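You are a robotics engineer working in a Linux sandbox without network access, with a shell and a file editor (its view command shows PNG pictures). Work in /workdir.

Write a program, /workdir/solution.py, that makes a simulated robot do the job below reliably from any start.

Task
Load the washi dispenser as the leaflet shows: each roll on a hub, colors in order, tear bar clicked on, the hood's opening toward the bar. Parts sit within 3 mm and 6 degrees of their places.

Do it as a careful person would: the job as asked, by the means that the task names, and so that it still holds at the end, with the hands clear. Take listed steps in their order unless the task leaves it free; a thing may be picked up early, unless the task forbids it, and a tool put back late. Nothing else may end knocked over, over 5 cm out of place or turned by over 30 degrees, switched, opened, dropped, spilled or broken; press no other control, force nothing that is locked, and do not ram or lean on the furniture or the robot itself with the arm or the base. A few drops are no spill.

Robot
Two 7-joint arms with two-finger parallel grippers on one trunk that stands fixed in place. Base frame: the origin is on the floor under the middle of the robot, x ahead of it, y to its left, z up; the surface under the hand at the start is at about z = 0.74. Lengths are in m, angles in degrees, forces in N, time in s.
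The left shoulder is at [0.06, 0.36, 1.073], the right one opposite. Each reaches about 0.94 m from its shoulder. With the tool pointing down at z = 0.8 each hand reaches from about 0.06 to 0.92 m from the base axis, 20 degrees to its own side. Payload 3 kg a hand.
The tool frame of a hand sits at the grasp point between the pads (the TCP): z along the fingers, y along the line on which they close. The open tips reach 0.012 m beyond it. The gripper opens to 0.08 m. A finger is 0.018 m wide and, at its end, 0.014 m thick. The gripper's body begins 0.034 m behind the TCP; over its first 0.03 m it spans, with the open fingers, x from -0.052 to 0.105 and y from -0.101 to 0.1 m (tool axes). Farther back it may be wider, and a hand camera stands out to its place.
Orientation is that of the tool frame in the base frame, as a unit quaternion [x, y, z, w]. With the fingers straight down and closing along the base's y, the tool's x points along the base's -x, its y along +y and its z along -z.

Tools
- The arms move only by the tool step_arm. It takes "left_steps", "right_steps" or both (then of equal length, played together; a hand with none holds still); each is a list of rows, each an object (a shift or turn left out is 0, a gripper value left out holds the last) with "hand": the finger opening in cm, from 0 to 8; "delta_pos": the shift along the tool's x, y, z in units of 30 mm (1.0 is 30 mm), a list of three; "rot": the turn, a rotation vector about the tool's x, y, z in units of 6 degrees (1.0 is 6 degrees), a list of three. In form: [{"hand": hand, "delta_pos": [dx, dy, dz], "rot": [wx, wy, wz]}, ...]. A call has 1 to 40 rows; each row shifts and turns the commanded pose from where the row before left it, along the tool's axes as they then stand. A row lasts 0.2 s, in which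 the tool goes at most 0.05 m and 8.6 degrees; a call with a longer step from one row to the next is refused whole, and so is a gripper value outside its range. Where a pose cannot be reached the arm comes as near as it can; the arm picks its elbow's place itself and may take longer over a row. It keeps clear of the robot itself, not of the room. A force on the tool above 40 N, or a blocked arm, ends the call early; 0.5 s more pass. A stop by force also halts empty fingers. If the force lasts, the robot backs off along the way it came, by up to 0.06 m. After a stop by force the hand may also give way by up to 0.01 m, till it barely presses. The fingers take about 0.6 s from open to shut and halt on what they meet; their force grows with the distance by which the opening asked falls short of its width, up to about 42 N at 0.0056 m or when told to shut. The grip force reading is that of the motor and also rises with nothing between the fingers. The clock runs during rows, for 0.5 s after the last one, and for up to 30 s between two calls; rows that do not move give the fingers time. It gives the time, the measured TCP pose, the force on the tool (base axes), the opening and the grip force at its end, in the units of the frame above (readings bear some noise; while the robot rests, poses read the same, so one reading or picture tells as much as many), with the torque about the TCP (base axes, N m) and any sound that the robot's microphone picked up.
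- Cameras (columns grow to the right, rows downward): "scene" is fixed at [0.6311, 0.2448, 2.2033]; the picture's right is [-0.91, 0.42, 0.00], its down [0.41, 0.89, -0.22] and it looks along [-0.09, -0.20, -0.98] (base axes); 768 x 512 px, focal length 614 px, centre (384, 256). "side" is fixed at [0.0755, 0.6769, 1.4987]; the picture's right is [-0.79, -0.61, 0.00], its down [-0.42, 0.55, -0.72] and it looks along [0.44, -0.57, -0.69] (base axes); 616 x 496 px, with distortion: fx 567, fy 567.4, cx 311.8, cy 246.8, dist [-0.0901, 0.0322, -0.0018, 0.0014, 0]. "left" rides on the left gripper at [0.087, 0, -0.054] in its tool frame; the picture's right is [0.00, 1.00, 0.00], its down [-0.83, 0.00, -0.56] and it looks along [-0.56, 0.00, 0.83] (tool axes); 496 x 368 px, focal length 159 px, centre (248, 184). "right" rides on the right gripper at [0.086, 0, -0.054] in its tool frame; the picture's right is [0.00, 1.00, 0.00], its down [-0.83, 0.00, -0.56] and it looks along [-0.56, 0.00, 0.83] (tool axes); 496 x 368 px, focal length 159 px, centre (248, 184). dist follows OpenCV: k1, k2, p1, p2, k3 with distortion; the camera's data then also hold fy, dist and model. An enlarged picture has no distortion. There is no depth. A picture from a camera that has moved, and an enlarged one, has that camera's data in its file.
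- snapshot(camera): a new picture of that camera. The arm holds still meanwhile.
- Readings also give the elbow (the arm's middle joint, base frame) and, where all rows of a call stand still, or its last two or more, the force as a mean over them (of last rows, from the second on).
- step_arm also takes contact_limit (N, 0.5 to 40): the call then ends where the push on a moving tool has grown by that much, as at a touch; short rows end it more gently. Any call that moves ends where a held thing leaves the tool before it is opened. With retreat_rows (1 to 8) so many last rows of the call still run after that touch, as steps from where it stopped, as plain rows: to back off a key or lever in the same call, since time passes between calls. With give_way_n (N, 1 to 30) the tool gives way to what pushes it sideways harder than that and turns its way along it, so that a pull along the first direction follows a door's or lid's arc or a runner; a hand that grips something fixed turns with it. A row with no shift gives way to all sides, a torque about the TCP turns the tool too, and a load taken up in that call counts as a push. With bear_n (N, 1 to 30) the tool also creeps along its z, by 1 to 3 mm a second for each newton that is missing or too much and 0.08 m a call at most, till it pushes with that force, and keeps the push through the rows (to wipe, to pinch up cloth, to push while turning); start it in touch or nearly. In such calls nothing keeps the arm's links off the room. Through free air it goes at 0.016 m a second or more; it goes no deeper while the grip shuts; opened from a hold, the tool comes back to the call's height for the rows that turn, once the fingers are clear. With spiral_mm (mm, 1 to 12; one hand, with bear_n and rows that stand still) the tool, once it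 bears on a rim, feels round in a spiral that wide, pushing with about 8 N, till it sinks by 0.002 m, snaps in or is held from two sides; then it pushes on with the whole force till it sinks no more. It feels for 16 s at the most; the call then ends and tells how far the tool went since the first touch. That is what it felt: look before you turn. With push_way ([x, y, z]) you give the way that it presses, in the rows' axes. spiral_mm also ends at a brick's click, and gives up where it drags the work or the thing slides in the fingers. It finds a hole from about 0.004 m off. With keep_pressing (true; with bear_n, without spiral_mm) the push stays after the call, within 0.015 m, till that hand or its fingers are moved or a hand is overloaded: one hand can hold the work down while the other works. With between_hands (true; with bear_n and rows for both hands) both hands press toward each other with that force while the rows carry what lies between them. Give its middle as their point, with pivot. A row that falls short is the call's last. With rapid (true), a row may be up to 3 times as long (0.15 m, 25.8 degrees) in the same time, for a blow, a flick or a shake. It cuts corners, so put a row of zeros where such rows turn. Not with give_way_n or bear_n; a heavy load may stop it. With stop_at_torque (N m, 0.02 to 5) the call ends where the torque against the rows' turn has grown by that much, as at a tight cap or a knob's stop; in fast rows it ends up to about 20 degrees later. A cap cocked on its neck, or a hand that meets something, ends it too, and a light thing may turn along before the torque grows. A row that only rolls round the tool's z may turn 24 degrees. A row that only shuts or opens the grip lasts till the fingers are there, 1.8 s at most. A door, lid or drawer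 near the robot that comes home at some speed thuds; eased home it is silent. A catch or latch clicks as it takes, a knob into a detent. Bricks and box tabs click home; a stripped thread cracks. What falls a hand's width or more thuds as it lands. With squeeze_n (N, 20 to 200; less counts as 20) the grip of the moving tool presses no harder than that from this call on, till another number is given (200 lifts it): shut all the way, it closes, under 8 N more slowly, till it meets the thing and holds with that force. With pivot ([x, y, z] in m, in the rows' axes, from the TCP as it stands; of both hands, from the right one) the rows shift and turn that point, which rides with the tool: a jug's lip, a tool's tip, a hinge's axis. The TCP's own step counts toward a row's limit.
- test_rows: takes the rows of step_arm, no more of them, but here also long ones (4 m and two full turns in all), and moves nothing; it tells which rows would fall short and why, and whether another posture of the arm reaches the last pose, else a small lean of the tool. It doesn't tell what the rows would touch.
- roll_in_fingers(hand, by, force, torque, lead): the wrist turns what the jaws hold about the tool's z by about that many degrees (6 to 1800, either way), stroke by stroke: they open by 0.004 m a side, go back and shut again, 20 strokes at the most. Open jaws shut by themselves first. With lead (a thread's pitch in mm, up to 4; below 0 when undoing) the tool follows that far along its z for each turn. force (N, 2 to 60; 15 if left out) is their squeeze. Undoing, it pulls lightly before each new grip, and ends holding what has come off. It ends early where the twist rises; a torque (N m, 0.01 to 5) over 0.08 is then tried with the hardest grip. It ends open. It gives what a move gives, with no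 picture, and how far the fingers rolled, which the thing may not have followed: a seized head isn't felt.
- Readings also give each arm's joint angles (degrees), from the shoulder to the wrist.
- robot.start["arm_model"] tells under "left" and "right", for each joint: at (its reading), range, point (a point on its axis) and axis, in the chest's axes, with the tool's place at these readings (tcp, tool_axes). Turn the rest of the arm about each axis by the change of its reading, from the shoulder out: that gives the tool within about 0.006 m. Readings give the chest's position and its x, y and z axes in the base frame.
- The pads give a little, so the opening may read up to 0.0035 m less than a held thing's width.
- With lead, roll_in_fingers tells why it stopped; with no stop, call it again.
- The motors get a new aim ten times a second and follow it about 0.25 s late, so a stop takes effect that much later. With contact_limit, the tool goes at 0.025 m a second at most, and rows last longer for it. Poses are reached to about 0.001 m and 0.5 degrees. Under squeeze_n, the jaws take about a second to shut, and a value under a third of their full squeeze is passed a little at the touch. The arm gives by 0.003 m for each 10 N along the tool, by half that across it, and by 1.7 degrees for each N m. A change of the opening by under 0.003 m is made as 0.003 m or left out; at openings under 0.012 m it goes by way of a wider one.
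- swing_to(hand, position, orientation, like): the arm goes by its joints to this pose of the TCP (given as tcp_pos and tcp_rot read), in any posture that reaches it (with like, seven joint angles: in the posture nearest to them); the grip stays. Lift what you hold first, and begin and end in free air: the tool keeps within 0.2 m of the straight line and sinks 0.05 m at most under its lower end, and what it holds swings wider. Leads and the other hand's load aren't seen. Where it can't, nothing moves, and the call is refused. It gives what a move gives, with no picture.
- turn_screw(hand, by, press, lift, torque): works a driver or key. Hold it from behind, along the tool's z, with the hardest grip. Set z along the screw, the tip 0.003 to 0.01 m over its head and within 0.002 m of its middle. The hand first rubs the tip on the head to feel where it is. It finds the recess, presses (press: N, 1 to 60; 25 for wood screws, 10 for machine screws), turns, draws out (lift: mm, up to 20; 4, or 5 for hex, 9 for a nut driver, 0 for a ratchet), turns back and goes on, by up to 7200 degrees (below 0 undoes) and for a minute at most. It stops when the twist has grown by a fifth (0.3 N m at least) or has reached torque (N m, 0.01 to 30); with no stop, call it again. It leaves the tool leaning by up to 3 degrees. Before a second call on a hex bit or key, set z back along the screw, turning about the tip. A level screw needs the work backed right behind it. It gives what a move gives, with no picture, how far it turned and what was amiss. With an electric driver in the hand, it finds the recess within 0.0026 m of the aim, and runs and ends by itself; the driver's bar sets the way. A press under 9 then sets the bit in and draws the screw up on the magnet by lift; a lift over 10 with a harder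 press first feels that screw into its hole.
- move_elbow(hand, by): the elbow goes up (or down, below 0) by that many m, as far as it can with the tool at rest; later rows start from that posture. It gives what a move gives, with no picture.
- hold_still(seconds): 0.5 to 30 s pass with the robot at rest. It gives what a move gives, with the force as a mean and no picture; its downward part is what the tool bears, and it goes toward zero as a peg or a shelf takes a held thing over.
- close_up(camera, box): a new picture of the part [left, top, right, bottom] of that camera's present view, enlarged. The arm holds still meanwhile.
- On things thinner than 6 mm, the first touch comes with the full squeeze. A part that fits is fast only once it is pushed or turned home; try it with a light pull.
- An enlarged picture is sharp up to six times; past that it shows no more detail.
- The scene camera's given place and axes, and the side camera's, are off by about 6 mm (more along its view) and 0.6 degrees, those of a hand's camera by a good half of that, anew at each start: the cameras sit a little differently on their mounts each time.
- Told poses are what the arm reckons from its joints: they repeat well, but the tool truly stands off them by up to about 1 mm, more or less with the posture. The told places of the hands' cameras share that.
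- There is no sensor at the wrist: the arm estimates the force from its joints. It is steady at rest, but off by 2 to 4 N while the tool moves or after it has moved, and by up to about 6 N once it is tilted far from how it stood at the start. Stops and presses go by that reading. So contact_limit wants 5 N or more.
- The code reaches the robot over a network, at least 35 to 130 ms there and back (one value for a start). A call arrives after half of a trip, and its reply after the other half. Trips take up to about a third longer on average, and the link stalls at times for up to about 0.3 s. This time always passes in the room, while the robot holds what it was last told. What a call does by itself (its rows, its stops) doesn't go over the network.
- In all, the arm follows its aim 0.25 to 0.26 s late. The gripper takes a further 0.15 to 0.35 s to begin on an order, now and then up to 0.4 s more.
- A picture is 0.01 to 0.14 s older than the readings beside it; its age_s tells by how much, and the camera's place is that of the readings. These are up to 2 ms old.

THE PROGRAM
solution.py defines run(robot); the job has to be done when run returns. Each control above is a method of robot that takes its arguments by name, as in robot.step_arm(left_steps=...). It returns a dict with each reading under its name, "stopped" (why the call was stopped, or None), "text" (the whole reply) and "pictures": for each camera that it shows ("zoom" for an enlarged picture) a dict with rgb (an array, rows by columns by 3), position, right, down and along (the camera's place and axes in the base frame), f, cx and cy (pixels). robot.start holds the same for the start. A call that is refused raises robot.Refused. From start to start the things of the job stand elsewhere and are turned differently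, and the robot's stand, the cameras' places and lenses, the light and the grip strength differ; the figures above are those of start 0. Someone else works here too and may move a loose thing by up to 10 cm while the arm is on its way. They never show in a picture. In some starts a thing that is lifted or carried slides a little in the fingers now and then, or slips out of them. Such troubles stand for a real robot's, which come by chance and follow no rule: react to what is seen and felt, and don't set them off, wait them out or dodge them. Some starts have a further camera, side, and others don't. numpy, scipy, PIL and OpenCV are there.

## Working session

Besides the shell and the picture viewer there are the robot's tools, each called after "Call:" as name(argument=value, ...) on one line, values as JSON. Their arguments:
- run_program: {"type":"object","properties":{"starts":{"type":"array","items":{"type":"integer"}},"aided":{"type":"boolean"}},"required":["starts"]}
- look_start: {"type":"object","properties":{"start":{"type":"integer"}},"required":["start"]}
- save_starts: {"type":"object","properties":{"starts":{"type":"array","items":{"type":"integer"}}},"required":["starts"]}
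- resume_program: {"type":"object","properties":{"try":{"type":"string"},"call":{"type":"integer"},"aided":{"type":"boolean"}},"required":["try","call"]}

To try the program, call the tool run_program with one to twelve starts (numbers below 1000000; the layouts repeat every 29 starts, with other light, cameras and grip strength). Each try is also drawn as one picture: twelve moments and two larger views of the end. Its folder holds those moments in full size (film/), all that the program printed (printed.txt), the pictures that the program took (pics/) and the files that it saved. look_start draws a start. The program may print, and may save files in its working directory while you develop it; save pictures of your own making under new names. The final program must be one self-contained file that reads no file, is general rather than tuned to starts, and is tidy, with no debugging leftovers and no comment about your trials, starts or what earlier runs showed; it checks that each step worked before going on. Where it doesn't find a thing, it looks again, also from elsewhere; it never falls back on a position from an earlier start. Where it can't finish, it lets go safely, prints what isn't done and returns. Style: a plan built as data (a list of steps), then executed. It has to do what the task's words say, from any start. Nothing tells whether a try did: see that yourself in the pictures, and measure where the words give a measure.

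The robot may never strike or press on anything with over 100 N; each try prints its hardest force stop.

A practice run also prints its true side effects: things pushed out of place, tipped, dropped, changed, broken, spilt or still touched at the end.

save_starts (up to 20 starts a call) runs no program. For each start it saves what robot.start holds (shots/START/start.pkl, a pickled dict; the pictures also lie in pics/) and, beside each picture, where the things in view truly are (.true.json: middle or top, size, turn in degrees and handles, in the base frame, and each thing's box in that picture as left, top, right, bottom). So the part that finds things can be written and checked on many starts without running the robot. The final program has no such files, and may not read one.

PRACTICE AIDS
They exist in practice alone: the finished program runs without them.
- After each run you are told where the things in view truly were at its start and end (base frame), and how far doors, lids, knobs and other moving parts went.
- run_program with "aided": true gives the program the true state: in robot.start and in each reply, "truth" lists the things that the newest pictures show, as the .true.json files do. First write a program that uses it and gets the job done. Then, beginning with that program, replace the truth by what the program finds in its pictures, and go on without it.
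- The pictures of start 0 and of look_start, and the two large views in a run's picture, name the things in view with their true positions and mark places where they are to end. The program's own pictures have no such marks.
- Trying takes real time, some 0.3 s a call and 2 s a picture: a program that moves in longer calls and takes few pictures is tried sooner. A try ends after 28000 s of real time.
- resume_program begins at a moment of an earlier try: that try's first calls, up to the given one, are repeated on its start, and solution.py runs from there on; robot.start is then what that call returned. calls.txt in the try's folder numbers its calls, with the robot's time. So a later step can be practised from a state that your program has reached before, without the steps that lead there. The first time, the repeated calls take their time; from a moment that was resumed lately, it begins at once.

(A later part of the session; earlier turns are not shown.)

```bash
cd /workdir; wc -l src/*; cat dev/build.sh; cat src/a_geometry.py src/b_shapes.py
```

```text
  127 src/a_geometry.py
  209 src/b_shapes.py
  333 src/c_vision.py
  171 src/d_arm.py
  122 src/e_parts.py
  191 src/f_bench.py
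  334 src/g_finding.py
  280 src/h_handling.py
  239 src/i_job.py
 2006 total
#!/bin/sh
cd /workdir
if [ "$1" = final ]; then cat src/[a-z]_*.py > solution.py; else cat src/[a-z]_*.py dev/dbg.py > solution.py; fi
python -c "import ast;ast.parse(open('solution.py').read())" && wc -l solution.py
"""Loads the washi dispenser as its leaflet shows.

Every part is found by fitting the edges of its known shape to the pictures of the two hand
cameras. Each roll gets its hub while it lies flat, is passed to the other hand to stand it
on edge, and is lowered into its bay; the tear bar and the hood follow.
Poses are 4 x 4 matrices in the robot's base frame, in metres; shapes are given in millimetres.
"""
import collections
import contextlib
import copy
import dataclasses
import functools
import itertools

import cv2
import numpy as np
from numpy.lib.stride_tricks import sliding_window_view
from scipy.ndimage import median_filter
from scipy.optimize import linear_sum_assignment
from scipy.spatial import ConvexHull
from scipy.spatial.transform import Rotation

MM = 0.001
TABLE_Z = 0.74
BOARD_Z = TABLE_Z + 9 * MM
UP = np.array([0.0, 0.0, 1.0])


class Trouble(Exception):
    """An action did not work out; the step is tried again after a new look."""


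# ---------------------------------------------------------------- poses

def shift(x=0.0, y=0.0, z=0.0):
    pose = np.eye(4)
    pose[:3, 3] = x, y, z
    return pose


def spin(vector):
    """The turn by a rotation vector in radians."""
    pose = np.eye(4)
    pose[:3, :3] = Rotation.from_rotvec(vector).as_matrix()
    return pose


def turn(axis, degrees):
    return spin(np.radians(degrees) * np.eye(3)['xyz'.index(axis)])


def turns(axis, *degrees):
    return np.array([turn(axis, a) for a in degrees])


def inverse(pose):
    return np.linalg.inv(pose)


def apply(pose, points):
    """Points carried by one pose, or by each pose of a stack."""
    points = np.asarray(points, float)
    origin = pose[..., :3, 3] if points.ndim == 1 else pose[..., None, :3, 3]
    return points @ np.swapaxes(pose[..., :3, :3], -1, -2) + origin


def unit(vectors):
    return vectors / np.maximum(np.linalg.norm(vectors, axis=-1, keepdims=True), 1e-12)


def wrap(degrees):
    return (degrees + 180) % 360 - 180


def ramp(values, low, high):
    return np.clip((values - low) / (high - low), 0, 1)


def angle(a, b):
    return np.degrees(np.arccos(np.clip(np.sum(unit(a) * unit(b), axis=-1), -1, 1)))


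def swing(a, b):
    """The shortest turn that takes direction a to direction b."""
    return spin(unit(np.cross(a, b)) * np.radians(angle(a, b)))


def apart(a, b):
    """Distance and angle between two poses."""
    turned = Rotation.from_matrix(a[:3, :3].T @ b[:3, :3]).magnitude()
    return np.linalg.norm(a[:3, 3] - b[:3, 3]), np.degrees(turned)


def moved(pose, change):
    """The pose shifted, and turned about its own origin, by six numbers in base axes."""
    result = spin(change[3:]) @ pose
    result[:3, 3] = pose[:3, 3] + change[:3]
    return result


def change_between(pose, goal):
    turned = Rotation.from_matrix(goal[:3, :3] @ pose[:3, :3].T).as_rotvec()
    return np.concatenate([goal[:3, 3] - pose[:3, 3], turned])


def heading(pose):
    return np.degrees(np.arctan2(pose[1, 0], pose[0, 0]))


def tilt(poses):
    return angle(poses[..., :3, 2], UP)


def on_board(pose):
    return shift(*pose[:2, 3], BOARD_Z) @ turn('z', heading(pose))


def raised(pose, height):
    return shift(z=height) @ pose


FINGERS_DOWN = turn('y', 180)


def tool_at(position, yaw=0.0, pitch=0.0):
    """Fingers down with the camera looking along yaw; a pitch above zero lifts the camera."""
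    return shift(*position) @ turn('z', yaw) @ turn('y', pitch) @ FINGERS_DOWN


# ---------------------------------------------------------------- shapes

def box(xs, ys, zs):
    return np.array(list(itertools.product(xs, ys, zs)), float)


def both(value):
    return -value, value


def ring(radius, z, x=0.0, y=0.0, sides=40):
    a = np.linspace(0, 2 * np.pi, sides + 1)
    return np.column_stack([x + radius * np.cos(a), y + radius * np.sin(a), np.full_like(a, z)])


def lathe(*profile, **place):
    """Corners of a turned solid, from (radius, z) pairs."""
    return np.vstack([ring(radius, z, **place)[1:] for radius, z in profile])


def frame(xs, ys, z):
    return box(xs, ys, [z])[[0, 1, 3, 2, 0]]


def edges_of(corners):
    """The edges of a convex solid: both ends and the normals of the two faces that meet there."""
    hull = ConvexHull(corners)
    for i, (triangle, neighbours) in enumerate(zip(hull.simplices, hull.neighbors)):
        for k, j in enumerate(neighbours):
            first, second = hull.equations[i, :3], hull.equations[j, :3]
            if j > i and first @ second < 0.9999:
                yield (*corners[np.delete(triangle, k)], first, second)


class Solids:
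    """A union of convex solids, kept as the planes of their faces and as probes along their edges."""

    def __init__(self, solids):
        faces = [np.unique(ConvexHull(corners * MM).equations.round(6), axis=0) for corners in solids]
        self.starts = np.cumsum([0] + [len(planes) for planes in faces[:-1]])
        self.normals, self.offsets = np.vstack(faces)[:, :3], np.vstack(faces)[:, 3]
        self.corners = np.vstack(solids) * MM
        self.probes = np.vstack([self.corners] + [np.linspace(a, b, 2 + int(np.linalg.norm(b - a) / 7))[1:-1] * MM
                                                  for corners in solids for a, b, _, _ in edges_of(corners)])
        self.low, self.high = self.corners.min(axis=0), self.corners.max(axis=0)
        self.middle = (self.low + self.high) / 2
        self.radius = np.linalg.norm(self.corners - self.middle, axis=1).max()

    def distance(self, points):
        """A lower bound of each point's distance; below zero inside."""
        return np.maximum.reduceat(points @ self.normals.T + self.offsets, self.starts, axis=-1).min(axis=-1)

    def gap(self, other, placed):
        """The distance to other solids that are placed so in the frame of these."""
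        rough = np.linalg.norm(apply(placed, other.middle) - self.middle) - self.radius - other.radius
        if rough > 0.035:
            return rough
        return min(self.distance(apply(placed, other.probes)).min(),
                   other.distance(apply(inverse(placed), self.probes)).min())

    def hide(self, points, eye):
        """Tells which points a solid hides from the eye."""
        hidden, ways, way = np.zeros(len(points), bool), unit(points - eye), self.middle - eye
        near = np.linalg.norm(np.cross(ways, way), axis=1) < self.radius
        at_point = points[near] @ self.normals.T + self.offsets + 0.15 * MM
        at_eye = self.normals @ eye + self.offsets + 0.15 * MM
        rate = at_eye - at_point
        crossing = -at_point / np.where(rate == 0, 1e-12, rate)
        enters = np.maximum.reduceat(np.where(rate < 0, crossing, 0), self.starts, axis=-1)
        leaves = np.minimum.reduceat(np.where(rate >= 0, crossing, 2), self.starts, axis=-1)
        hidden[near] = ((enters < leaves) & (leaves < 1)).any(axis=-1)
        return hidden


class Shape:
    """What a thing looks like (points along its edges) and the room it takes (its bulk)."""

    def __init__(self, solids, marks=(), bulk=None, step=2.5, turned=False):
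        self.turned = turned
        self.solids = Solids(solids)
        self.bulk = Solids(bulk or solids)
        self.middle, self.radius = self.bulk.middle, self.bulk.radius
        edges = [edge for corners in solids for edge in edges_of(corners)]
        edges += [(a, b, np.zeros(3), np.zeros(3)) for line in marks for a, b in zip(line, line[1:])]
        samples, due = [], 0.0
        for a, b, first, second in edges:
            due += min(np.linalg.norm(np.subtract(b, a)) / step, 30)
            count, due = int(due), due % 1
            samples += [[np.add(a, np.subtract(b, a) * (i + 0.5) / count) * MM,
                         unit(np.subtract(b, a, dtype=float)), first, second] for i in range(count)]
        samples = np.array(samples)
        points, _, first, second = np.swapaxes(samples, 0, 1)
        inside = [self.solids.distance(points + 0.1 * MM * way) < -0.01 * MM
                  for way in (first + second, first - second, second - first)]
        seam = ~inside[0] & (inside[1] | inside[2]) & (np.sum(first * second, axis=1) < 0.5)
        self.points, self.tangents, self.first, self.second = np.swapaxes(samples[~seam], 0, 1)
        self.sharp = np.sum(self.first * self.second, axis=1) < 0.7

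    def surroundings(self, pose, margin):
        """The corners of a box that leaves this margin around the shape."""
        return apply(pose, box(*zip(self.bulk.low - margin, self.bulk.high + margin)))

    def outline(self, eye):
        """The edge points that can be seen from a place in the shape's own frame."""
        facing = [np.sum((eye - self.points) * normals, axis=1) >= 0 for normals in (self.first, self.second)]
        index = np.flatnonzero(np.where(self.sharp, facing[0] | facing[1], facing[0] != facing[1]))
        return index[~self.solids.hide(self.points[index], eye)]


BAY_PITCH, AXLE_Y, AXLE_Z, BAY_COUNT = 32.55, 8.2, 39.5, 5
PEG_X, RAIL_Y, RAIL_Z, PLATE_Z = 72.1, -37.0, 25.5, 11.0
BAYS = [shift((i - BAY_COUNT // 2) * BAY_PITCH * MM, AXLE_Y * MM, AXLE_Z * MM) @ turn('y', 90) @ turn('z', 180)
        for i in range(BAY_COUNT)]
TAPE = lathe((23.05, -8.05), (23.05, 8.05))


@functools.lru_cache(maxsize=None)
def base_shape(*filled_bays):
    """Origin under the plate's middle, x along the row of bays, the tear bar's rail toward -y."""
    plate = box(both(96.9), both(45), (0, PLATE_Z))
    rail = box(both(81.9), np.add(RAIL_Y, both(5.8)), (PLATE_Z, RAIL_Z))
    horn = [(3.5, PLATE_Z), (18.0, PLATE_Z), (13.15, 44.8), (11.05, 48.8), (6.0, 48.8), (3.5, 44.8)]
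    slot = np.add(AXLE_Y, both(3.5))
    posts = []
    for x in (np.arange(BAY_COUNT + 1) - BAY_COUNT / 2) * BAY_PITCH:
        xs = np.add(x, both(5.33))
        posts += [np.vstack([box(xs, [AXLE_Y + side * y], [z]) for y, z in horn]) for side in both(1)]
        posts += [box(xs, slot, (PLATE_Z, 36.5)), box(np.add(x, both(0.95)), slot, (36.5, 45.7))]
    lugs = [box((side * 79.5, side * 86.7), np.add(AXLE_Y, both(26.1)), (PLATE_Z, 18.6)) for side in both(1)]
    pegs = [lathe((2.5, RAIL_Z), (2.5, 31.7), (1.4, 33.7), x=x, y=RAIL_Y, sides=12) for x in both(PEG_X)]
    rolls = [apply(BAYS[i], TAPE * MM) / MM for i in filled_bays]
    return Shape([plate, rail] + posts + lugs + pegs + rolls, bulk=[plate, rail, np.vstack(posts)] + pegs, step=3.0)


def hub_solids(lift=0.0):
    """Origin in the hub's middle, z along its axle toward the flange."""
    profiles = [[(17.55, 8.5), (17.55, 10.05)], [(13.4, -8), (14.57, -6.4), (14.57, 8.5)],
                [(5.1, -10), (5.1, -8)], [(2.3, -14.5), (3, -13.7), (3, 13.7), (2.3, 14.5)]]
    return [lathe(*profile) + [0, 0, lift] for profile in profiles]


def roll_shape(hub_lift=None):
    """A roll about its middle, bare or with a hub whose middle lies that far above its own."""
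    bulk = [lathe((23.5, -8), (23.5, 8), sides=12)]
    marks = [ring(radius, z) for radius in (14.9, 16.5) for z in both(8.05)]
    if hub_lift is None:
        return Shape([TAPE], marks, bulk, step=1.5, turned=True)
    return Shape([TAPE] + hub_solids(hub_lift), marks, bulk + [HUB_BULK + [0, 0, hub_lift]], step=1.5, turned=True)


def bar_shape():
    """Origin under the bar's middle, x along it."""
    body = box(both(82), both(6), (0, 9))
    ridge = np.vstack([box(both(66.2), both(3), [9]), box(both(66.2), [0], [12.3])])
    return Shape([body, ridge], [ring(2.95, z, x, sides=16) for x in both(PEG_X) for z in (0, 9)], step=0.6)


HOOD_X, HOOD_Y, HOOD_Z, OPENING_Z, HANDLE_Z = 90.5, 30.0, 57.0, 34.0, 65.0


def hood_shape():
    """Origin under the hood's middle, x along it, the opening toward -y. Its far edges show too faintly to count."""
    return Shape([box(both(HOOD_X), both(HOOD_Y), (0, HOOD_Z)), box(both(21.4), both(5.9), (HOOD_Z, 72.5))], step=1.5)


BOARD_X, BOARD_Y = 380.0, 150.0


def board_shape():
    """Origin in the middle of the board's top, x toward the robot's right, with its nests and rests."""
    slab = box(both(BOARD_X), both(BOARD_Y), (-9, 0))
    nests = [box(np.add(x, both(15)), np.add(y, both(15)), (0, 9))
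             for x, y in ((164, -96), (240, -96), (316, -96), (202, -26), (278, -26))]
    rests = [box(np.add(x, both(4.5)), np.add(80, both(20.5)), (0, 8)) for x in (201, 291)]
    return Shape([slab] + nests + rests, [frame(both(375), both(145), 0)], nests + rests, step=8.0)


def leaflet_shape():
    """Origin in the middle of the sheet's foot, x to the right, y up the sheet, z toward the reader."""
    sheet = box(both(210), (0, 297), (-1, 0))
    marks = [frame(both(200), (8, 269), 0), frame(both(200), (94.5, 181.5), 0)[1:], box([0], (8, 269), [0]),
             frame((26.5, 174), (11.5, 79.5), 0)] + [box([x], (94.5, 269), [0]) for x in both(100)]
    stand = np.vstack([sheet, box(both(210), [100], [-175])])
    return Shape([sheet], marks, [stand], step=6.0)


@functools.lru_cache(maxsize=None)
def finger_solids(opening_mm):
    """Both fingers in the tool frame."""
    inner = opening_mm / 2
    sections = ((9, 14, 12), (9, 14.5, -5), (10.5, 25, -21), (10.5, 26, -34))
    return Solids([np.vstack([box(both(x), (side * inner, side * (inner + y)), [z]) for x, y, z in pair])
                   for side in both(1) for pair in (sections[:2], sections[1:])])


def palm_solids():
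    """The rest of the gripper in the tool frame: its body, cable box, camera and wrist."""
    body, cable_box = box(both(23), both(103), (-34, -100)), box((-52, -20), both(16), (-45, -80))
    camera = np.vstack([box([x], both(23), [z]) for x, z in ((95, -47), (108, -68), (80, -95), (20, -100), (20, -75))])
    return Solids([body, cable_box, camera, lathe((46, -105), (55, -230), sides=12)])


PALM = palm_solids()
HUB_BULK = lathe((2.3, -14.5), (14.6, -7), (17.6, 8.5), (17.6, 10), (2.3, 14.5), sides=12)
HUB = Shape(hub_solids(), bulk=[HUB_BULK], step=1.5, turned=True)
ROLL, ROLL_ON_HUB, ROLL_WITH_HUB_UP = roll_shape(), roll_shape(-0.5), roll_shape(6.5)
BASE, BAR, HOOD, BOARD, LEAFLET = base_shape(), bar_shape(), hood_shape(), board_shape(), leaflet_shape()
```

```bash
cd /workdir; cat src/c_vision.py
```

```text
# ---------------------------------------------------------------- fitting shapes to pictures

DIRECTIONS, PIXEL_NOISE = 8, 2.5
# Per point: pixels off its edge, their growth with its shift, how well it agrees; then the share that agrees.
Match = collections.namedtuple('Match', 'misfit slope agrees share')
Fit = collections.namedtuple('Fit', 'pose share evidence')


def gradients(image, blur):
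    smooth = cv2.GaussianBlur(np.float32(image), (0, 0), blur)
    return [cv2.Sobel(smooth, cv2.CV_32F, 1 - axis, axis, scale=1 / 8) for axis in (0, 1)]


def noise_floor(gx, gy):
    """The gradient at which an edge begins to stand out of the grain."""
    return max(2.5 * np.median(np.sqrt(np.sum(gx * gx + gy * gy, axis=-1))), 1.5)


def sample(image, pixels):
    x, y = np.float32(pixels[..., 0] - 0.5), np.float32(pixels[..., 1] - 0.5)
    return cv2.remap(image, x, y, cv2.INTER_LINEAR, borderMode=cv2.BORDER_REPLICATE)


class View:
    """A picture with the pose of its camera and the (solids, pose) pairs that may stand in its way."""

    def __init__(self, picture, correction, hands=()):
        self.rgb = np.float32(picture['rgb'][..., :3])
        self.size = np.array(self.rgb.shape[1::-1], float)
        self.focal, self.centre = picture['f'], np.array([picture['cx'], picture['cy']])
        told = shift(*picture['position'])
        axes = np.transpose([picture['right'], picture['down'], picture['along']])
        told[:3, :3] = Rotation.from_matrix(axes).as_matrix()
        self.pose = told @ correction
        self.eye = self.pose[:3, 3]
        self.hands = self.blockers = list(hands)
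        self.gx, self.gy = gradients(self.rgb, 0.8)
        self.floor = noise_floor(self.gx, self.gy)

    def behind(self, blockers):
        """The same view with these things, besides the hands, standing in its way."""
        view = copy.copy(self)
        view.blockers = self.hands + blockers
        return view

    def within(self, axes):
        """The same view, told in other axes."""
        view, back = copy.copy(self), inverse(axes)
        view.pose, view.eye = back @ self.pose, apply(back, self.eye)
        view.blockers = [(solids, back @ pose) for solids, pose in self.blockers]
        return view

    def project(self, points):
        local = apply(inverse(self.pose), points)
        return self.centre + self.focal * local[..., :2] / np.maximum(local[..., 2:], 1e-3)

    def sees(self, points):
        pixels = self.project(points)
        seen = np.all((pixels > 3) & (pixels < self.size - 3), axis=-1)
        for solids, pose in self.blockers:
            back = inverse(pose)
            seen &= ~solids.hide(apply(back, points), apply(back, self.eye))
        return seen

    def colours(self, points):
        return sample(self.rgb, self.project(points)[None])[0]

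    def edges_near(self, points, tangents, reach):
        """For points of a model: the nearest like edge in the picture, its normal and its strength."""
        pixels = self.project(points)
        along = unit(self.project(points + 1e-4 * tangents) - pixels)
        normals = along @ [[0, 1], [-1, 0]]
        spread = np.clip(reach * self.focal / np.linalg.norm(points - self.eye, axis=1), 1.5, 16)[:, None]
        widest = int(1.5 * spread.max()) + 1
        steps = np.arange(-widest, widest + 1)
        probes = pixels[:, None] + steps[:, None] * normals[:, None]
        gx, gy = sample(self.gx, probes), sample(self.gy, probes)
        across, aslant = (np.linalg.norm(gx * way[:, :1, None] + gy * way[:, 1:, None], axis=-1)
                          for way in (np.float32(normals), np.float32(along)))
        before, here, after = across[:, :-2], across[:, 1:-1], across[:, 2:]
        strength = here ** 2 / (here ** 2 + 6 * aslant[:, 1:-1] ** 2 + self.floor ** 2)
        strength *= (here >= before) & (here > after)
        offsets = steps[1:-1] + np.clip(0.5 * (before - after) / np.minimum(before - 2 * here + after, -1e-6), -1, 1)
        best = np.argmax(strength * here ** 0.25 * np.exp(-0.5 * (offsets / spread) ** 2), axis=1)
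        rows = np.arange(len(points))
        return pixels + offsets[rows, best, None] * normals, normals, strength[rows, best]

    def match(self, points, tangents, reach):
        """How the points of a model lie to the edges in the picture."""
        if len(points) == 0:
            return Match(np.zeros(0), np.zeros((0, 3)), np.zeros(0), 0.0)
        found, normals, strength = self.edges_near(points, tangents, reach)
        misfit = np.sum((self.project(points) - found) * normals, axis=1)
        local = apply(inverse(self.pose), points)
        depth = np.maximum(local[:, 2:], 1e-3)
        slope = np.column_stack([normals, -np.sum(normals * local[:, :2] / depth, axis=1)]) * self.focal / depth
        allowed = np.maximum(0.5 * reach * np.linalg.norm(slope, axis=1), 0.7)
        agrees = strength / (1 + (misfit / allowed) ** 2) ** 2
        # Taken over both directions of the picture, so that a single straight edge counts for little.
        agreeing, possible = (normals.T * agrees) @ normals, normals.T @ normals + np.eye(2)
        share = np.sqrt(abs(np.linalg.det(agreeing)) / np.linalg.det(possible))
        return Match(misfit, slope @ self.pose[:3, :3].T, agrees, share)


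class Chart:
    """A square of a picture as if seen from straight above, true for things at its centre's height."""

    def __init__(self, view, centre, half, cell):
        self.view, self.centre, self.cell = view, np.array(centre, float), cell
        self.count = int(half / cell)
        size = 2 * self.count + 1
        fine = (np.stack(np.meshgrid(*[np.arange(2 * size)] * 2), axis=-1) - 0.5) / 2
        self.rgb = cv2.resize(sample(view.rgb, view.project(self.places(fine))), (size, size),
                              interpolation=cv2.INTER_AREA)
        self.points = self.places(np.stack(np.meshgrid(*[np.arange(size)] * 2), axis=-1))
        pixels = view.project(self.points)
        self.shown = np.all((pixels > 2) & (pixels < view.size - 2), axis=-1)

    def places(self, cells):
        flat = (cells - self.count) * self.cell
        return self.centre + np.concatenate([flat, 0 * flat[..., :1]], axis=-1)

    def cells(self, points):
        eye = self.view.eye
        stretch = (self.centre[2] - eye[2]) / np.minimum(points[..., 2:] - eye[2], -1e-3)
        return (eye + (points - eye) * stretch - self.centre)[..., :2] / self.cell + self.count

    def edge_maps(self):
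        """For each direction, how near and how clear an edge of that direction is."""
        gx, gy = gradients(self.rgb, 0.6)
        floor = noise_floor(gx[self.shown], gy[self.shown]) if self.shown.any() else 1
        maps = []
        for a in np.arange(DIRECTIONS) * np.pi / DIRECTIONS:
            along, across = (np.sum((gx * np.cos(b) + gy * np.sin(b)) ** 2, axis=-1) for b in (a, a + np.pi / 2))
            strength = np.float32(across / (across + 6 * along + 4 * floor ** 2) * self.shown)
            maps.append(cv2.GaussianBlur(strength, (0, 0), 0.8))
        return np.array(maps)

    def votes(self, windows, shape, pose):
        """How well the shape's edges match the chart's, for each shift of the pose over its level."""
        index = shape.outline(apply(inverse(pose), self.view.eye))
        total, span = len(index), windows.shape[-1] // 2
        index = index[np.linspace(0, total - 1, min(total, 200)).astype(int)]
        points = apply(pose, shape.points[index])
        cells = self.cells(points)
        way = self.cells(points + 1e-4 * shape.tangents[index] @ pose[:3, :3].T) - cells
        direction = np.round(np.arctan2(way[:, 1], way[:, 0]) / np.pi * DIRECTIONS).astype(int) % DIRECTIONS
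        x, y = np.clip(np.round(cells).astype(int) - span, 0, windows.shape[1] - 1).T
        return windows[direction, y, x].sum(axis=0) * np.sqrt(total) / max(len(index), 1)


def slide(shape, views, guesses, reach, count):
    """Slides each guessed pose over its level, by up to the reach; gives the best matches."""
    cell = max(np.clip(shape.radius / 90, 0.6 * MM, 4 * MM), reach / 70)
    middles = apply(np.array(guesses), shape.middle)
    centre, span = middles.mean(axis=0), int(reach / cell)
    half = reach + 1.4 * shape.radius + np.abs(middles - centre).max() + 5 * cell
    charts = [Chart(view, centre, half, cell) for view in views]
    windows = [sliding_window_view(chart.edge_maps(), (2 * span + 1,) * 2, axis=(1, 2)) for chart in charts]
    matches = []
    for pose in guesses:
        votes = sum(chart.votes(window, shape, pose) for chart, window in zip(charts, windows))
        row, column = np.unravel_index(np.argmax(votes), votes.shape)
        matches.append((votes[row, column], shift((column - span) * cell, (row - span) * cell) @ pose))
    return [pose for _, pose in sorted(matches, key=lambda match: -match[0])[:count]]


def stiffness(millimetres, degrees, axes=np.eye(4)):
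    """The weight of a belief about a pose, from how far it may be off along and about the given axes."""
    spread = np.concatenate([np.broadcast_to(millimetres, 3) * MM, np.radians(np.broadcast_to(degrees, 3))])
    turned = np.kron(np.eye(2), axes[:3, :3])
    return turned @ np.diag(spread ** -2.0) @ turned.T


FLAT, LOOSE = stiffness((50, 50, 0.3), (0.1, 0.1, 20)), stiffness((30, 30, 5), 8)


def refine(shape, views, pose, belief, reach=2 * MM):
    """Draws a pose onto the edges in the views."""
    start = pose
    for width in np.concatenate([np.geomspace(reach, 0.8 * MM, 7), [0.8 * MM] * 3]):
        normal, pull, found, count = belief.copy(), belief @ change_between(pose, start), 0, 0
        for view in views:
            index = shape.outline(apply(inverse(pose), view.eye))
            index = index[view.sees(apply(pose, shape.points[index]))]
            points = apply(pose, shape.points[index])
            match = view.match(points, shape.tangents[index] @ pose[:3, :3].T, width)
            jacobian = np.hstack([match.slope, np.cross(points - pose[:3, 3], match.slope)])
            weighted = jacobian.T * match.agrees / PIXEL_NOISE ** 2
            normal += weighted @ jacobian
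            pull -= weighted @ match.misfit
            found, count = found + match.share * len(points), count + len(points)
        pose = moved(pose, 1.3 * np.linalg.solve(normal, pull))
    return Fit(pose, found / max(count, 60), found - 0.13 * count)


def strongest(fits):
    return max(fits, key=lambda fit: fit.evidence)


def likelier(expected, other):
    """The fit near the expected pose, unless another is clearly better."""
    return other if other.share > 1.3 * expected.share else expected


def best_fit(shape, views, guesses, reach, belief=LOOSE, tries=4):
    """The best pose of a shape within reach of the guessed ones."""
    return strongest(refine(shape, views, pose, belief, max(2 * MM, shape.radius / 35))
                     for pose in slide(shape, views, guesses, reach, tries))


def search(shape, views, pose, millimetres, degrees, axes=None):
    """The best pose within so much of a rough one (degrees about its own or other axes): widely, then closely.

    The shape is slid across the views' line of sight, whichever way that runs.
    """
    facing = swing(UP, sum(unit(view.eye - apply(pose, shape.middle)) for view in views))
    views, axes = [view.within(facing) for view in views], facing.T @ (pose if axes is None else axes)
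    draws = np.random.default_rng(0).uniform(-1, 1, (120, 4))
    belief, fits, around = stiffness(millimetres, np.multiply(degrees, 0.6), axes), [], facing.T @ pose
    for scale in (1.0, 0.4):
        middle = shift(*apply(around, shape.middle))
        vectors = scale * np.radians(degrees) * draws[:, 1:] @ axes[:3, :3].T
        guesses = [raised(middle @ spin(vector) @ inverse(middle) @ around, scale * millimetres * MM * height)
                   for height, vector in zip(draws[:, 0], vectors)]
        fits.append(best_fit(shape, views, [around] + guesses, (3 + scale * millimetres) * MM, belief))
        around = fits[0].pose
    fit = strongest(fits)
    found = facing @ fit.pose
    if shape.turned:
        found[:3, :3] = (swing(pose[:3, 2], found[:3, 2]) @ pose)[:3, :3]
    return fit._replace(pose=found)


def calibrate(sightings):
    """How a camera sits on its mount, from (camera pose, seen pose) pairs of one thing lying on the board."""
    flat = on_board(sightings[0][1])
    normal, pull, weight = np.zeros((12, 12)), np.zeros(12), stiffness(0.3, 0.15)
    normal[:6, :6], normal[6:, 6:] = FLAT, stiffness((2.5, 2.5, 4), 0.3)
    for camera, seen in sightings:
        jacobian = np.hstack([np.eye(6), -np.kron(np.eye(2), camera[:3, :3])])
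        jacobian[:3, 9:] = -np.cross(camera[:3, :3].T, seen[:3, 3] - camera[:3, 3]).T
        normal += jacobian.T @ weight @ jacobian
        pull += jacobian.T @ weight @ change_between(flat, seen)
    change = np.linalg.solve(normal, pull)
    return moved(np.eye(4), change[6:]), moved(flat, change[:6])


# ---------------------------------------------------------------- colours

def table_colour(chart):
    """The colour of the table, which is the bright part of the chart."""
    colours = chart.rgb[chart.shown]
    light = colours.sum(axis=1)
    return np.median(colours[light >= np.percentile(light, 60)], axis=0)


def mintness(rgb):
    red, green, blue = np.moveaxis(rgb, -1, 0)
    return ramp((green - red) / (green + 0.2), 0.05, 0.2) * ramp(green / (blue + 0.05), 0.7, 0.85)


def vividness(rgb):
    return cv2.dilate(ramp(np.ptp(rgb, axis=-1), 0.38, 0.6), np.ones((5, 5)))


def whiteness(rgb):
    return ramp(rgb.min(axis=-1), 0.4, 0.8) * (0.4 + 0.6 * ramp(rgb[..., 2] - 0.5 * rgb[..., 0], 0.5, 0.7))


def oddness(rgb):
    """How much a spot that isn't wood differs from what lies around it, both ways."""
    gaps = [np.linalg.norm(rgb - median_filter(rgb, size), axis=-1) for size in ((55, 1, 1), (1, 55, 1))]
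    return ramp(np.minimum(*gaps), 0.04, 0.25) * ramp(rgb[..., 2] / (rgb[..., 0] + 0.01), 0.75, 0.9)


def hue(colours):
    """The hue, in degrees, of the more vivid half of these colours."""
    vivid = np.ptp(colours, axis=1)
    red, green, blue = np.median(colours[vivid >= np.median(vivid)], axis=0)
    return np.degrees(np.arctan2(np.sqrt(3) * (green - blue), 2 * red - green - blue))


def spots(chart, likeness, allowed, length, width, count):
    """Where a patch of this size stands out most in a likeness map: (strength, place) each."""
    headings = np.arange(0, 180, 5 if length > 2 * width else 180)
    reach = int((length + width + 24) * MM / chart.cell / 2)
    x, y = np.meshgrid(*[np.arange(-reach, reach + 1) * chart.cell / MM] * 2)
    responses = []
    for a in np.radians(headings):
        beyond = np.maximum(np.abs(x * np.cos(a) + y * np.sin(a)) - length / 2,
                            np.abs(y * np.cos(a) - x * np.sin(a)) - width / 2)
        inner, outer = beyond < 0, (beyond > 3) & (beyond < 11)
        responses.append(cv2.filter2D(np.float32(likeness), -1, inner / inner.sum() - 0.7 * outer / outer.sum()))
    strength, found = np.max(responses, axis=0) * allowed, []
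    for _ in range(count):
        cell = np.unravel_index(np.argmax(strength), strength.shape)
        found.append((strength[cell], chart.points[cell]))
        strength = strength * (np.linalg.norm(chart.points - chart.points[cell], axis=-1) > 0.028)
    return found


def holes_show(views, pose):
    """How clearly the tear bar's dark holes show on the face that this pose has on top."""
    z = 9 if pose[2, 2] > 0 else 0
    contrasts = []
    for view, x in itertools.product(views, both(PEG_X)):
        def brightness(radius, dx, dy):
            return np.median(view.colours(apply(pose, ring(radius, z, x + dx, dy, sides=8) * MM)))

        if view.sees(apply(pose, ring(5, z, x, sides=4) * MM)).all():
            contrasts.append(max(1 - brightness(1, dx, dy) / max(brightness(4.4, dx, dy), 1)
                                 for dx, dy in itertools.product(range(-3, 4), range(-1, 2))))
    return np.median(contrasts) if contrasts else 0


def handle_shows(views, pose):
    """Tells whether the mint of the hood's handle shows where this pose has it, in each view that takes it in."""
    points = apply(pose, box(range(-15, 16, 5), [0], [HANDLE_Z]) * MM)
    colours = [np.median(view.colours(points), axis=0) for view in views if view.sees(points).all()]
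    return bool(colours) and min(mintness(colour / 200) for colour in colours) > 0.3


def openness(view, pose, side):
    """How much more clearly the hood's long wall on this side ends at the top of the opening than at its foot."""
    def step_at(z):
        points = apply(pose, box(range(-66, 67, 3), [side * HOOD_Y], z + np.arange(-4, 5)) * MM)
        light = np.log(view.colours(points).mean(axis=1) + 8).reshape(-1, 9)
        return np.abs(np.median(light[:, 2:] - light[:, :-2], axis=0)).max()

    return step_at(OPENING_Z) - step_at(0)
```

```bash
cd /workdir; cat src/d_arm.py src/e_parts.py
```

```text
# ---------------------------------------------------------------- arms

UPPER_ARM, FOREARM, FOREARM_BEND = 0.3266, 0.3928, np.radians(12.1)
WRIST_OFFSET, WRIST_TO_TCP = 0.088, 0.2104
TWIST_RANGE = (-209, 119)
ROW_SHIFT, ROW_TURN, MAX_ROWS = 0.03, 6.0, 40


class Arm:
    """One arm with its gripper and camera. Moves start from the measured pose."""

    def __init__(self, robot, side):
        self.robot, self.side = robot, side
        self.sign = 1 if side == 'left' else -1
        self.shoulder = np.add(robot.start['arm_model'][side]['point'][1], robot.start['chest position'])
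        self.load = self.grasp = None
        self.sounds, self.mishaps = [], []
        self.read(robot.start)
        self.lens = View(robot.start['pictures'][side], np.eye(4)).within(self.pose)
        self.correction, self.calibrated = np.eye(4), False
        self.rest = tool_at([0.55, self.sign * 0.6, TABLE_Z + 0.31])

    def read(self, reply):
        self.pose = shift(*reply[self.side + '_tcp_pos'])
        self.pose[:3, :3] = Rotation.from_quat(reply[self.side + '_tcp_rot']).as_matrix()
        self.width = reply[self.side + '_width']
        self.joints = reply[self.side + '_joint angles']
        self.stopped = reply.get('stopped')
        self.sounds += [line for line in reply.get('text', '').splitlines() if line.startswith('heard')]
        if self.load:
            self.load.pose = self.pose @ inverse(self.grasp)

    def posture(self, poses):
        """With the elbow up: the span from shoulder to wrist, the bend of the wrist and its last joint's angle."""
        x, y, z = (poses[..., :3, i] for i in range(3))
        knuckle = poses[..., :3, 3] - WRIST_TO_TCP * z
        forearm = knuckle - self.shoulder
        for _ in range(5):
            out = unit(forearm - np.sum(forearm * z, axis=-1, keepdims=True) * z)
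            line = knuckle - WRIST_OFFSET * out - self.shoulder
            span = np.linalg.norm(line, axis=-1)
            cosine = (FOREARM ** 2 + span ** 2 - UPPER_ARM ** 2) / (2 * FOREARM * span)
            slope = np.arcsin(line[..., 2] / span) - np.arccos(np.clip(cosine, -1, 1)) - FOREARM_BEND
            forearm = unit(line * [1, 1, 0]) * np.cos(slope)[..., None] + UP * np.sin(slope)[..., None]
        twist = self.sign * np.degrees(np.arctan2(-np.sum(out * y, axis=-1), -np.sum(out * x, axis=-1)))
        middle = np.mean(TWIST_RANGE)
        return span, angle(forearm, z), middle + wrap(twist - middle)

    def strain(self, poses):
        """The cost of holding the tool at these poses; infinite where they are out of reach."""
        span, bend, twist = self.posture(poses)
        to_other_arm = apply(poses, [0, 0, -WRIST_TO_TCP]) - self.shoulder * [1, -1, 1]
        # What must not get too small: its value, its least, what is ample, and the cost at the least.
        margins = [(UPPER_ARM + FOREARM - span, 0.003, 0.05, 3.6),
                   (span, 0.21, 0.28, 4),
                   (bend, 8, 30, 3.5),
                   (np.minimum(twist - TWIST_RANGE[0], TWIST_RANGE[1] - twist), 6, 40, 2.3),
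                   (np.linalg.norm(to_other_arm[..., :2], axis=-1), 0.24, 0.38, 6)]
        return sum(np.where(value > least, cost * ramp(value, ample, least) ** 2, np.inf)
                   for value, least, ample, cost in margins)

    def ill_luck(self, poses):
        """A surcharge on poses like those at which something has gone wrong."""
        costs = np.zeros(len(poses))
        for mishap in self.mishaps:
            near = np.linalg.norm(poses[:, :3, 3] - mishap[:3, 3], axis=-1) < 0.09
            turned = Rotation.from_matrix(mishap[:3, :3].T @ poses[:, :3, :3]).magnitude()
            costs += near * (0.7 + 2.3 * np.exp(-(turned / 0.4) ** 2))
        return costs

    def _angles(self, pose, twist=None):
        """A pose's yaw, wound the way that keeps the last joint within its range, and its lean after that."""
        yaw = heading(swing(pose[:3, 2], -UP) @ pose @ FINGERS_DOWN)
        lean = turn('z', -yaw) @ pose @ FINGERS_DOWN
        twist = self.posture(pose)[2] if twist is None else twist
        line = pose[:3, 3] - self.shoulder
        expected = self.sign * twist + np.degrees(np.arctan2(line[1], line[0]))
        return Rotation.from_matrix(lean[:3, :3]).as_rotvec(), expected + wrap(yaw - expected)

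    def poses_along(self, path, step, swivel):
        poses = [self.pose]
        lean, yaw = self._angles(self.pose, self.joints[6])
        for goal in path:
            start = poses[-1]
            goal_lean, goal_yaw = self._angles(goal)
            distance, turned = apart(start, goal)
            if distance < 0.15 and turned < 20:
                goal_yaw = yaw + wrap(goal_yaw - yaw)
            turned = np.hypot(goal_yaw - yaw, np.degrees(np.linalg.norm(goal_lean - lean))) * 1.1
            count = int(np.ceil(max(distance / step, turned / swivel, 1)))
            for t in np.arange(1, count + 1) / count:
                turning = turn('z', yaw + t * (goal_yaw - yaw)) @ spin(lean + t * (goal_lean - lean))
                poses.append(shift(*(start[:3, 3] + t * (goal[:3, 3] - start[:3, 3]))) @ turning @ FINGERS_DOWN)
            lean, yaw = goal_lean, goal_yaw
        return np.array(poses)

    def rows(self, path, step, swivel):
        poses = self.poses_along(path, step, swivel)
        return [{'delta_pos': (change[:3, 3] / ROW_SHIFT).tolist(),
                 'rot': (Rotation.from_matrix(change[:3, :3]).as_rotvec(degrees=True) / ROW_TURN).tolist()}
                for change in inverse(poses[:-1]) @ poses[1:]]

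    def can_follow(self, path):
        try:
            reply = self.robot.test_rows(**{self.side + '_steps': self.rows(path, 0.2, 30)[:MAX_ROWS]})
        except self.robot.Refused:
            return False
        return 'every row is in reach' in reply['text']

    def send(self, rows, **options):
        for first in range(0, len(rows), MAX_ROWS):
            self.read(self.robot.step_arm(**{self.side + '_steps': rows[first:first + MAX_ROWS]}, **options))
            if self.stopped:
                break

    def move(self, *path, opening=None):
        """Goes along the path through free air, more gently with a load."""
        rows = self.rows(path, 0.03 if self.load else 0.045, 8.0)
        if opening is not None:
            rows[0]['hand'] = 100 * opening
        self.send(rows)
        distance, turned = apart(self.pose, path[-1])
        if self.stopped or distance > 0.02 or turned > 5:
            raise Trouble(f'the {self.side} arm did not get where it was sent ({self.stopped})')

    def wound(self):
        """The shoulder's first and third joints can wind against each other until one is at its end."""
        return abs(self.joints[2]) > 40

    def unwind(self):
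        """Swings back into the usual posture. At the place of rest that hardly moves the hand."""
        line = self.pose[:3, 3] - self.shoulder
        usual = [-self.sign * np.degrees(np.arctan2(line[1], line[0])), 0, 0, 120, 0, 60, self.posture(self.pose)[2]]
        self.read(self.robot.swing_to(hand=self.side, position=self.pose[:3, 3].tolist(), like=np.array(usual).tolist(),
                                      orientation=Rotation.from_matrix(self.pose[:3, :3]).as_quat().tolist()))

    def settle(self, goal, within=0.4 * MM):
        """Closes in on a pose nearby."""
        for _ in range(3):
            distance, turned = apart(self.pose, goal)
            if distance > within or turned > 0.35:
                self.move(goal)

    def feel(self, goal, force=8.0, step=0.005):
        """Goes slowly toward the goal until it touches something; tells how far short it ended."""
        self.send(self.rows([goal], step, 3.0), contact_limit=force)
        return apart(self.pose, goal)[0]

    def grip(self, opening, force=200):
        self.send([{'hand': 100 * opening}], squeeze_n=force)
        return self.width

    def parked(self):
        return apart(self.pose, self.rest)[0] < 0.02

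    def hand(self):
        return [(finger_solids(round(self.width / MM)), self.pose), (PALM, self.pose)]

    def look(self, points, other):
        """A view from the hand camera, enlarged to show these points (if any); the other hand may be in it."""
        size = self.lens.size
        seen = np.array([[0, 0], size])
        if points is not None:
            camera = self.pose @ self.lens.pose @ self.correction
            seen = np.clip(self.lens.project(apply(self.lens.pose @ inverse(camera), points)), 0, size)
        half = size / 2 * np.clip(np.max(np.ptp(seen, axis=0) / size), 1 / 6, 1)
        middle = np.clip((seen.min(axis=0) + seen.max(axis=0)) / 2, half, size - half)
        reply = self.robot.close_up(camera=self.side, box=np.concatenate([middle - half, middle + half]).tolist())
        return View(reply['pictures']['zoom'], self.correction, self.hand() + other.hand())


# ---------------------------------------------------------------- the parts

def grasp_at(z, pitch=0.0, x=0.0):
    """The tool in a part's frame when the pads hold it at this place (mm), just above their tips."""
    return tool_at([x * MM, 0, z * MM], 0, pitch) @ shift(z=-6.5 * MM)


def grasp_above(z, pitch=0.0, x=0.0):
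    """The grasp whose lowest finger corner stays at this height (mm)."""
    return grasp_at(z + 5.5 * np.cos(np.radians(pitch)) + 9 * abs(np.sin(np.radians(pitch))), pitch, x)


def either_way(*degrees):
    return sorted({sign * value for value in degrees for sign in both(1)})


def lying(height, tilt_degrees, count):
    """Poses at this height (mm) over the table with this tilt, in so many headings."""
    return list(shift(z=TABLE_Z + height * MM) @ turns('z', *np.arange(count) * 360 / count) @ turn('x', tilt_degrees))


def tumbled(heights, tilts):
    """Poses of a round part at all these heights and tilts."""
    return [pose for height in heights for degrees in tilts
            for pose in lying(height, degrees, max(round(24 * np.sin(np.radians(degrees))), 1))]


def rolled(degrees, z):
    """The turn of a long part about its middle line, which runs at this height (mm)."""
    return shift(z=z * MM) @ turn('x', degrees) @ shift(z=-z * MM)


@dataclasses.dataclass(eq=False)
class Kind:
    """How a sort of part is found and held."""
    shape: Shape
    likeness: object            # what makes it stand out from above ...
    patch: tuple                # ... as a patch of this length, width and height over the table (mm)
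    guesses: list               # the ways it usually lies
    doubt: tuple                # how far a first fit may be turned off, about the part's axes (degrees)
    least_share: float          # the share of its edges that a right fit finds ...
    sure_share: float           # ... and that a wrong one does not
    spins: object = ()          # the turns that leave it as it was
    grasps: list = ()
    opening: float = 0.0
    widths: tuple = ()          # the range of openings with the part between the pads
    squeeze: float = 40.0
    rests: list = ()            # how it may be set down, with the cost of each way
    after_a_fall: list = ()     # further ways it may lie
    landmark: tuple = (0, 0, 0)  # the place of its patch in its own frame


ANY_SPIN = turns('z', *range(0, 360, 6))
ROLL_FROM_ABOVE = grasp_above(1)
ROLL_ON_EDGE = tool_at([0, 0, -10 * MM], 180, -90) @ shift(z=-4 * MM)
HUB_BY_ITS_AXLE = [turn('y', -90) @ turn('z', yaw) @ grasp_at(0) for yaw in both(90)]
BAR_FROM_ABOVE = grasp_above(3.5)
BAR_FACES = [rolled(degrees, 4.5) for degrees in (0, -90, 90, 180)]
BAR_BY_ITS_FACES = [face @ grasp_above(2.5, 0, x) for face in BAR_FACES[1:] for x in either_way(15, 30, 45, 60)]
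BAR_HOLDS = [*itertools.product(either_way(0, 15, 30), either_way(0, 30, 55)),
             *itertools.product(either_way(30, 48), both(74))]
HOOD_ACROSS = [turn('z', yaw) @ grasp_above(59.5, pitch) for yaw in (0, 180) for pitch in either_way(0, 15, 30)]
HOOD_LENGTHWISE = [turn('z', yaw) @ grasp_above(59.5, pitch) for yaw in both(90) for pitch in both(45)]
HUB_TILTS = 0, 31, 55, 79, 105, 130, 163

BASES = Kind(
    BASE, mintness, patch=(190, 90, 30), guesses=lying(5, 0, 72) + lying(13, 0, 72),
    doubt=(2, 2, 3), least_share=0.27, sure_share=0.33)
ROLLS = Kind(
    ROLL, vividness, patch=(50, 50, 22), guesses=lying(17, 0, 1) + lying(17, 17, 8) + lying(32, 90, 16),
    doubt=(10, 10, 1), least_share=0.45, sure_share=0.7, spins=ANY_SPIN,
    grasps=[grasp_above(-5, pitch) for pitch in either_way(0, 15, 30, 45, 60, 75)],
    opening=0.056, widths=(0.041, 0.048), squeeze=30,
    rests=[(turn('y', a), abs(a) / 8) for a in either_way(0, 30)],
    after_a_fall=tumbled((18, 32, 47, 62), (0, 20, 38, 56, 73, 90)))
HUBS = Kind(
    HUB, oddness, patch=(30, 30, 25), guesses=tumbled((15, 23.5, 30), HUB_TILTS),
    doubt=(25, 25, 1), least_share=0.43, sure_share=0.56, spins=ANY_SPIN,
    grasps=[grasp_at(9.25, pitch) for pitch in either_way(0, 15, 30, 45, 56)]
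    + [grasp_at(5, pitch) for pitch in either_way(70, 85, 100, 115)]
    + [grasp_at(-3, pitch) for pitch in either_way(90, 105, 120, 140, 160)] + HUB_BY_ITS_AXLE,
    opening=0.044, widths=(0.025, 0.037), squeeze=25,
    rests=[(turn('y', a), abs(a) / 15) for a in either_way(31, 79, 110)],
    after_a_fall=tumbled((42, 56, 70), HUB_TILTS))
BARS = Kind(
    BAR, whiteness, patch=(164, 12, 20),
    guesses=lying(12, 0, 90)[:45] + [pose @ rolled(90, 4.5) for pose in lying(14, 0, 90)],
    doubt=(8, 7, 3), least_share=0.28, sure_share=0.36, spins=turns('z', 0, 180),
    grasps=[face @ grasp_above(3, pitch, x) for face in BAR_FACES for pitch, x in BAR_HOLDS],
    opening=0.023, widths=(0.008, 0.0145), squeeze=42,
    rests=[(face, tilt(face) / 45) for face in BAR_FACES],
    after_a_fall=[pose @ turn('y', slope) for height, slope in ((24, 0), (36, 0), (72, 0), (24, 9), (38, 18))
                  for pose in lying(height, 0, 90)])
HOODS = Kind(
    HOOD, mintness, patch=(42, 16, 75), guesses=lying(7, 0, 72)[:36],
    doubt=(9, 9, 4), least_share=0.22, sure_share=0.3, spins=turns('z', 0),
    grasps=HOOD_ACROSS + HOOD_LENGTHWISE, opening=0.056, widths=(0.008, 0.045), squeeze=42,
    rests=[(np.eye(4), 0)], landmark=(0, 0, HANDLE_Z * MM),
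    after_a_fall=lying(39, 90, 72) + [pose @ turn('y', slope) for height, lean, slope in
                                      ((21, 0, 0), (38, 0, 11), (38, 20, 0), (58, 0, 0), (58, 20, 0), (45, 0, 22))
                                      for pose in lying(height, lean, 60)])


@dataclasses.dataclass(eq=False)
class Part:
    name: str
    kind: Kind
    seat: object = None         # its place in the frame of the dispenser's base
    pose: object = None         # None while it isn't found
    shape: Shape = None
    hue: float = 0.0            # of a roll: the colour that its bay asks for
    seen_hue: float = 0.0
    mounted: bool = False
    set_downs: tuple = ()       # where it has been laid down

    def __post_init__(self):
        self.shape = self.kind.shape

    def middle(self):
        return apply(self.pose, self.shape.middle)
```

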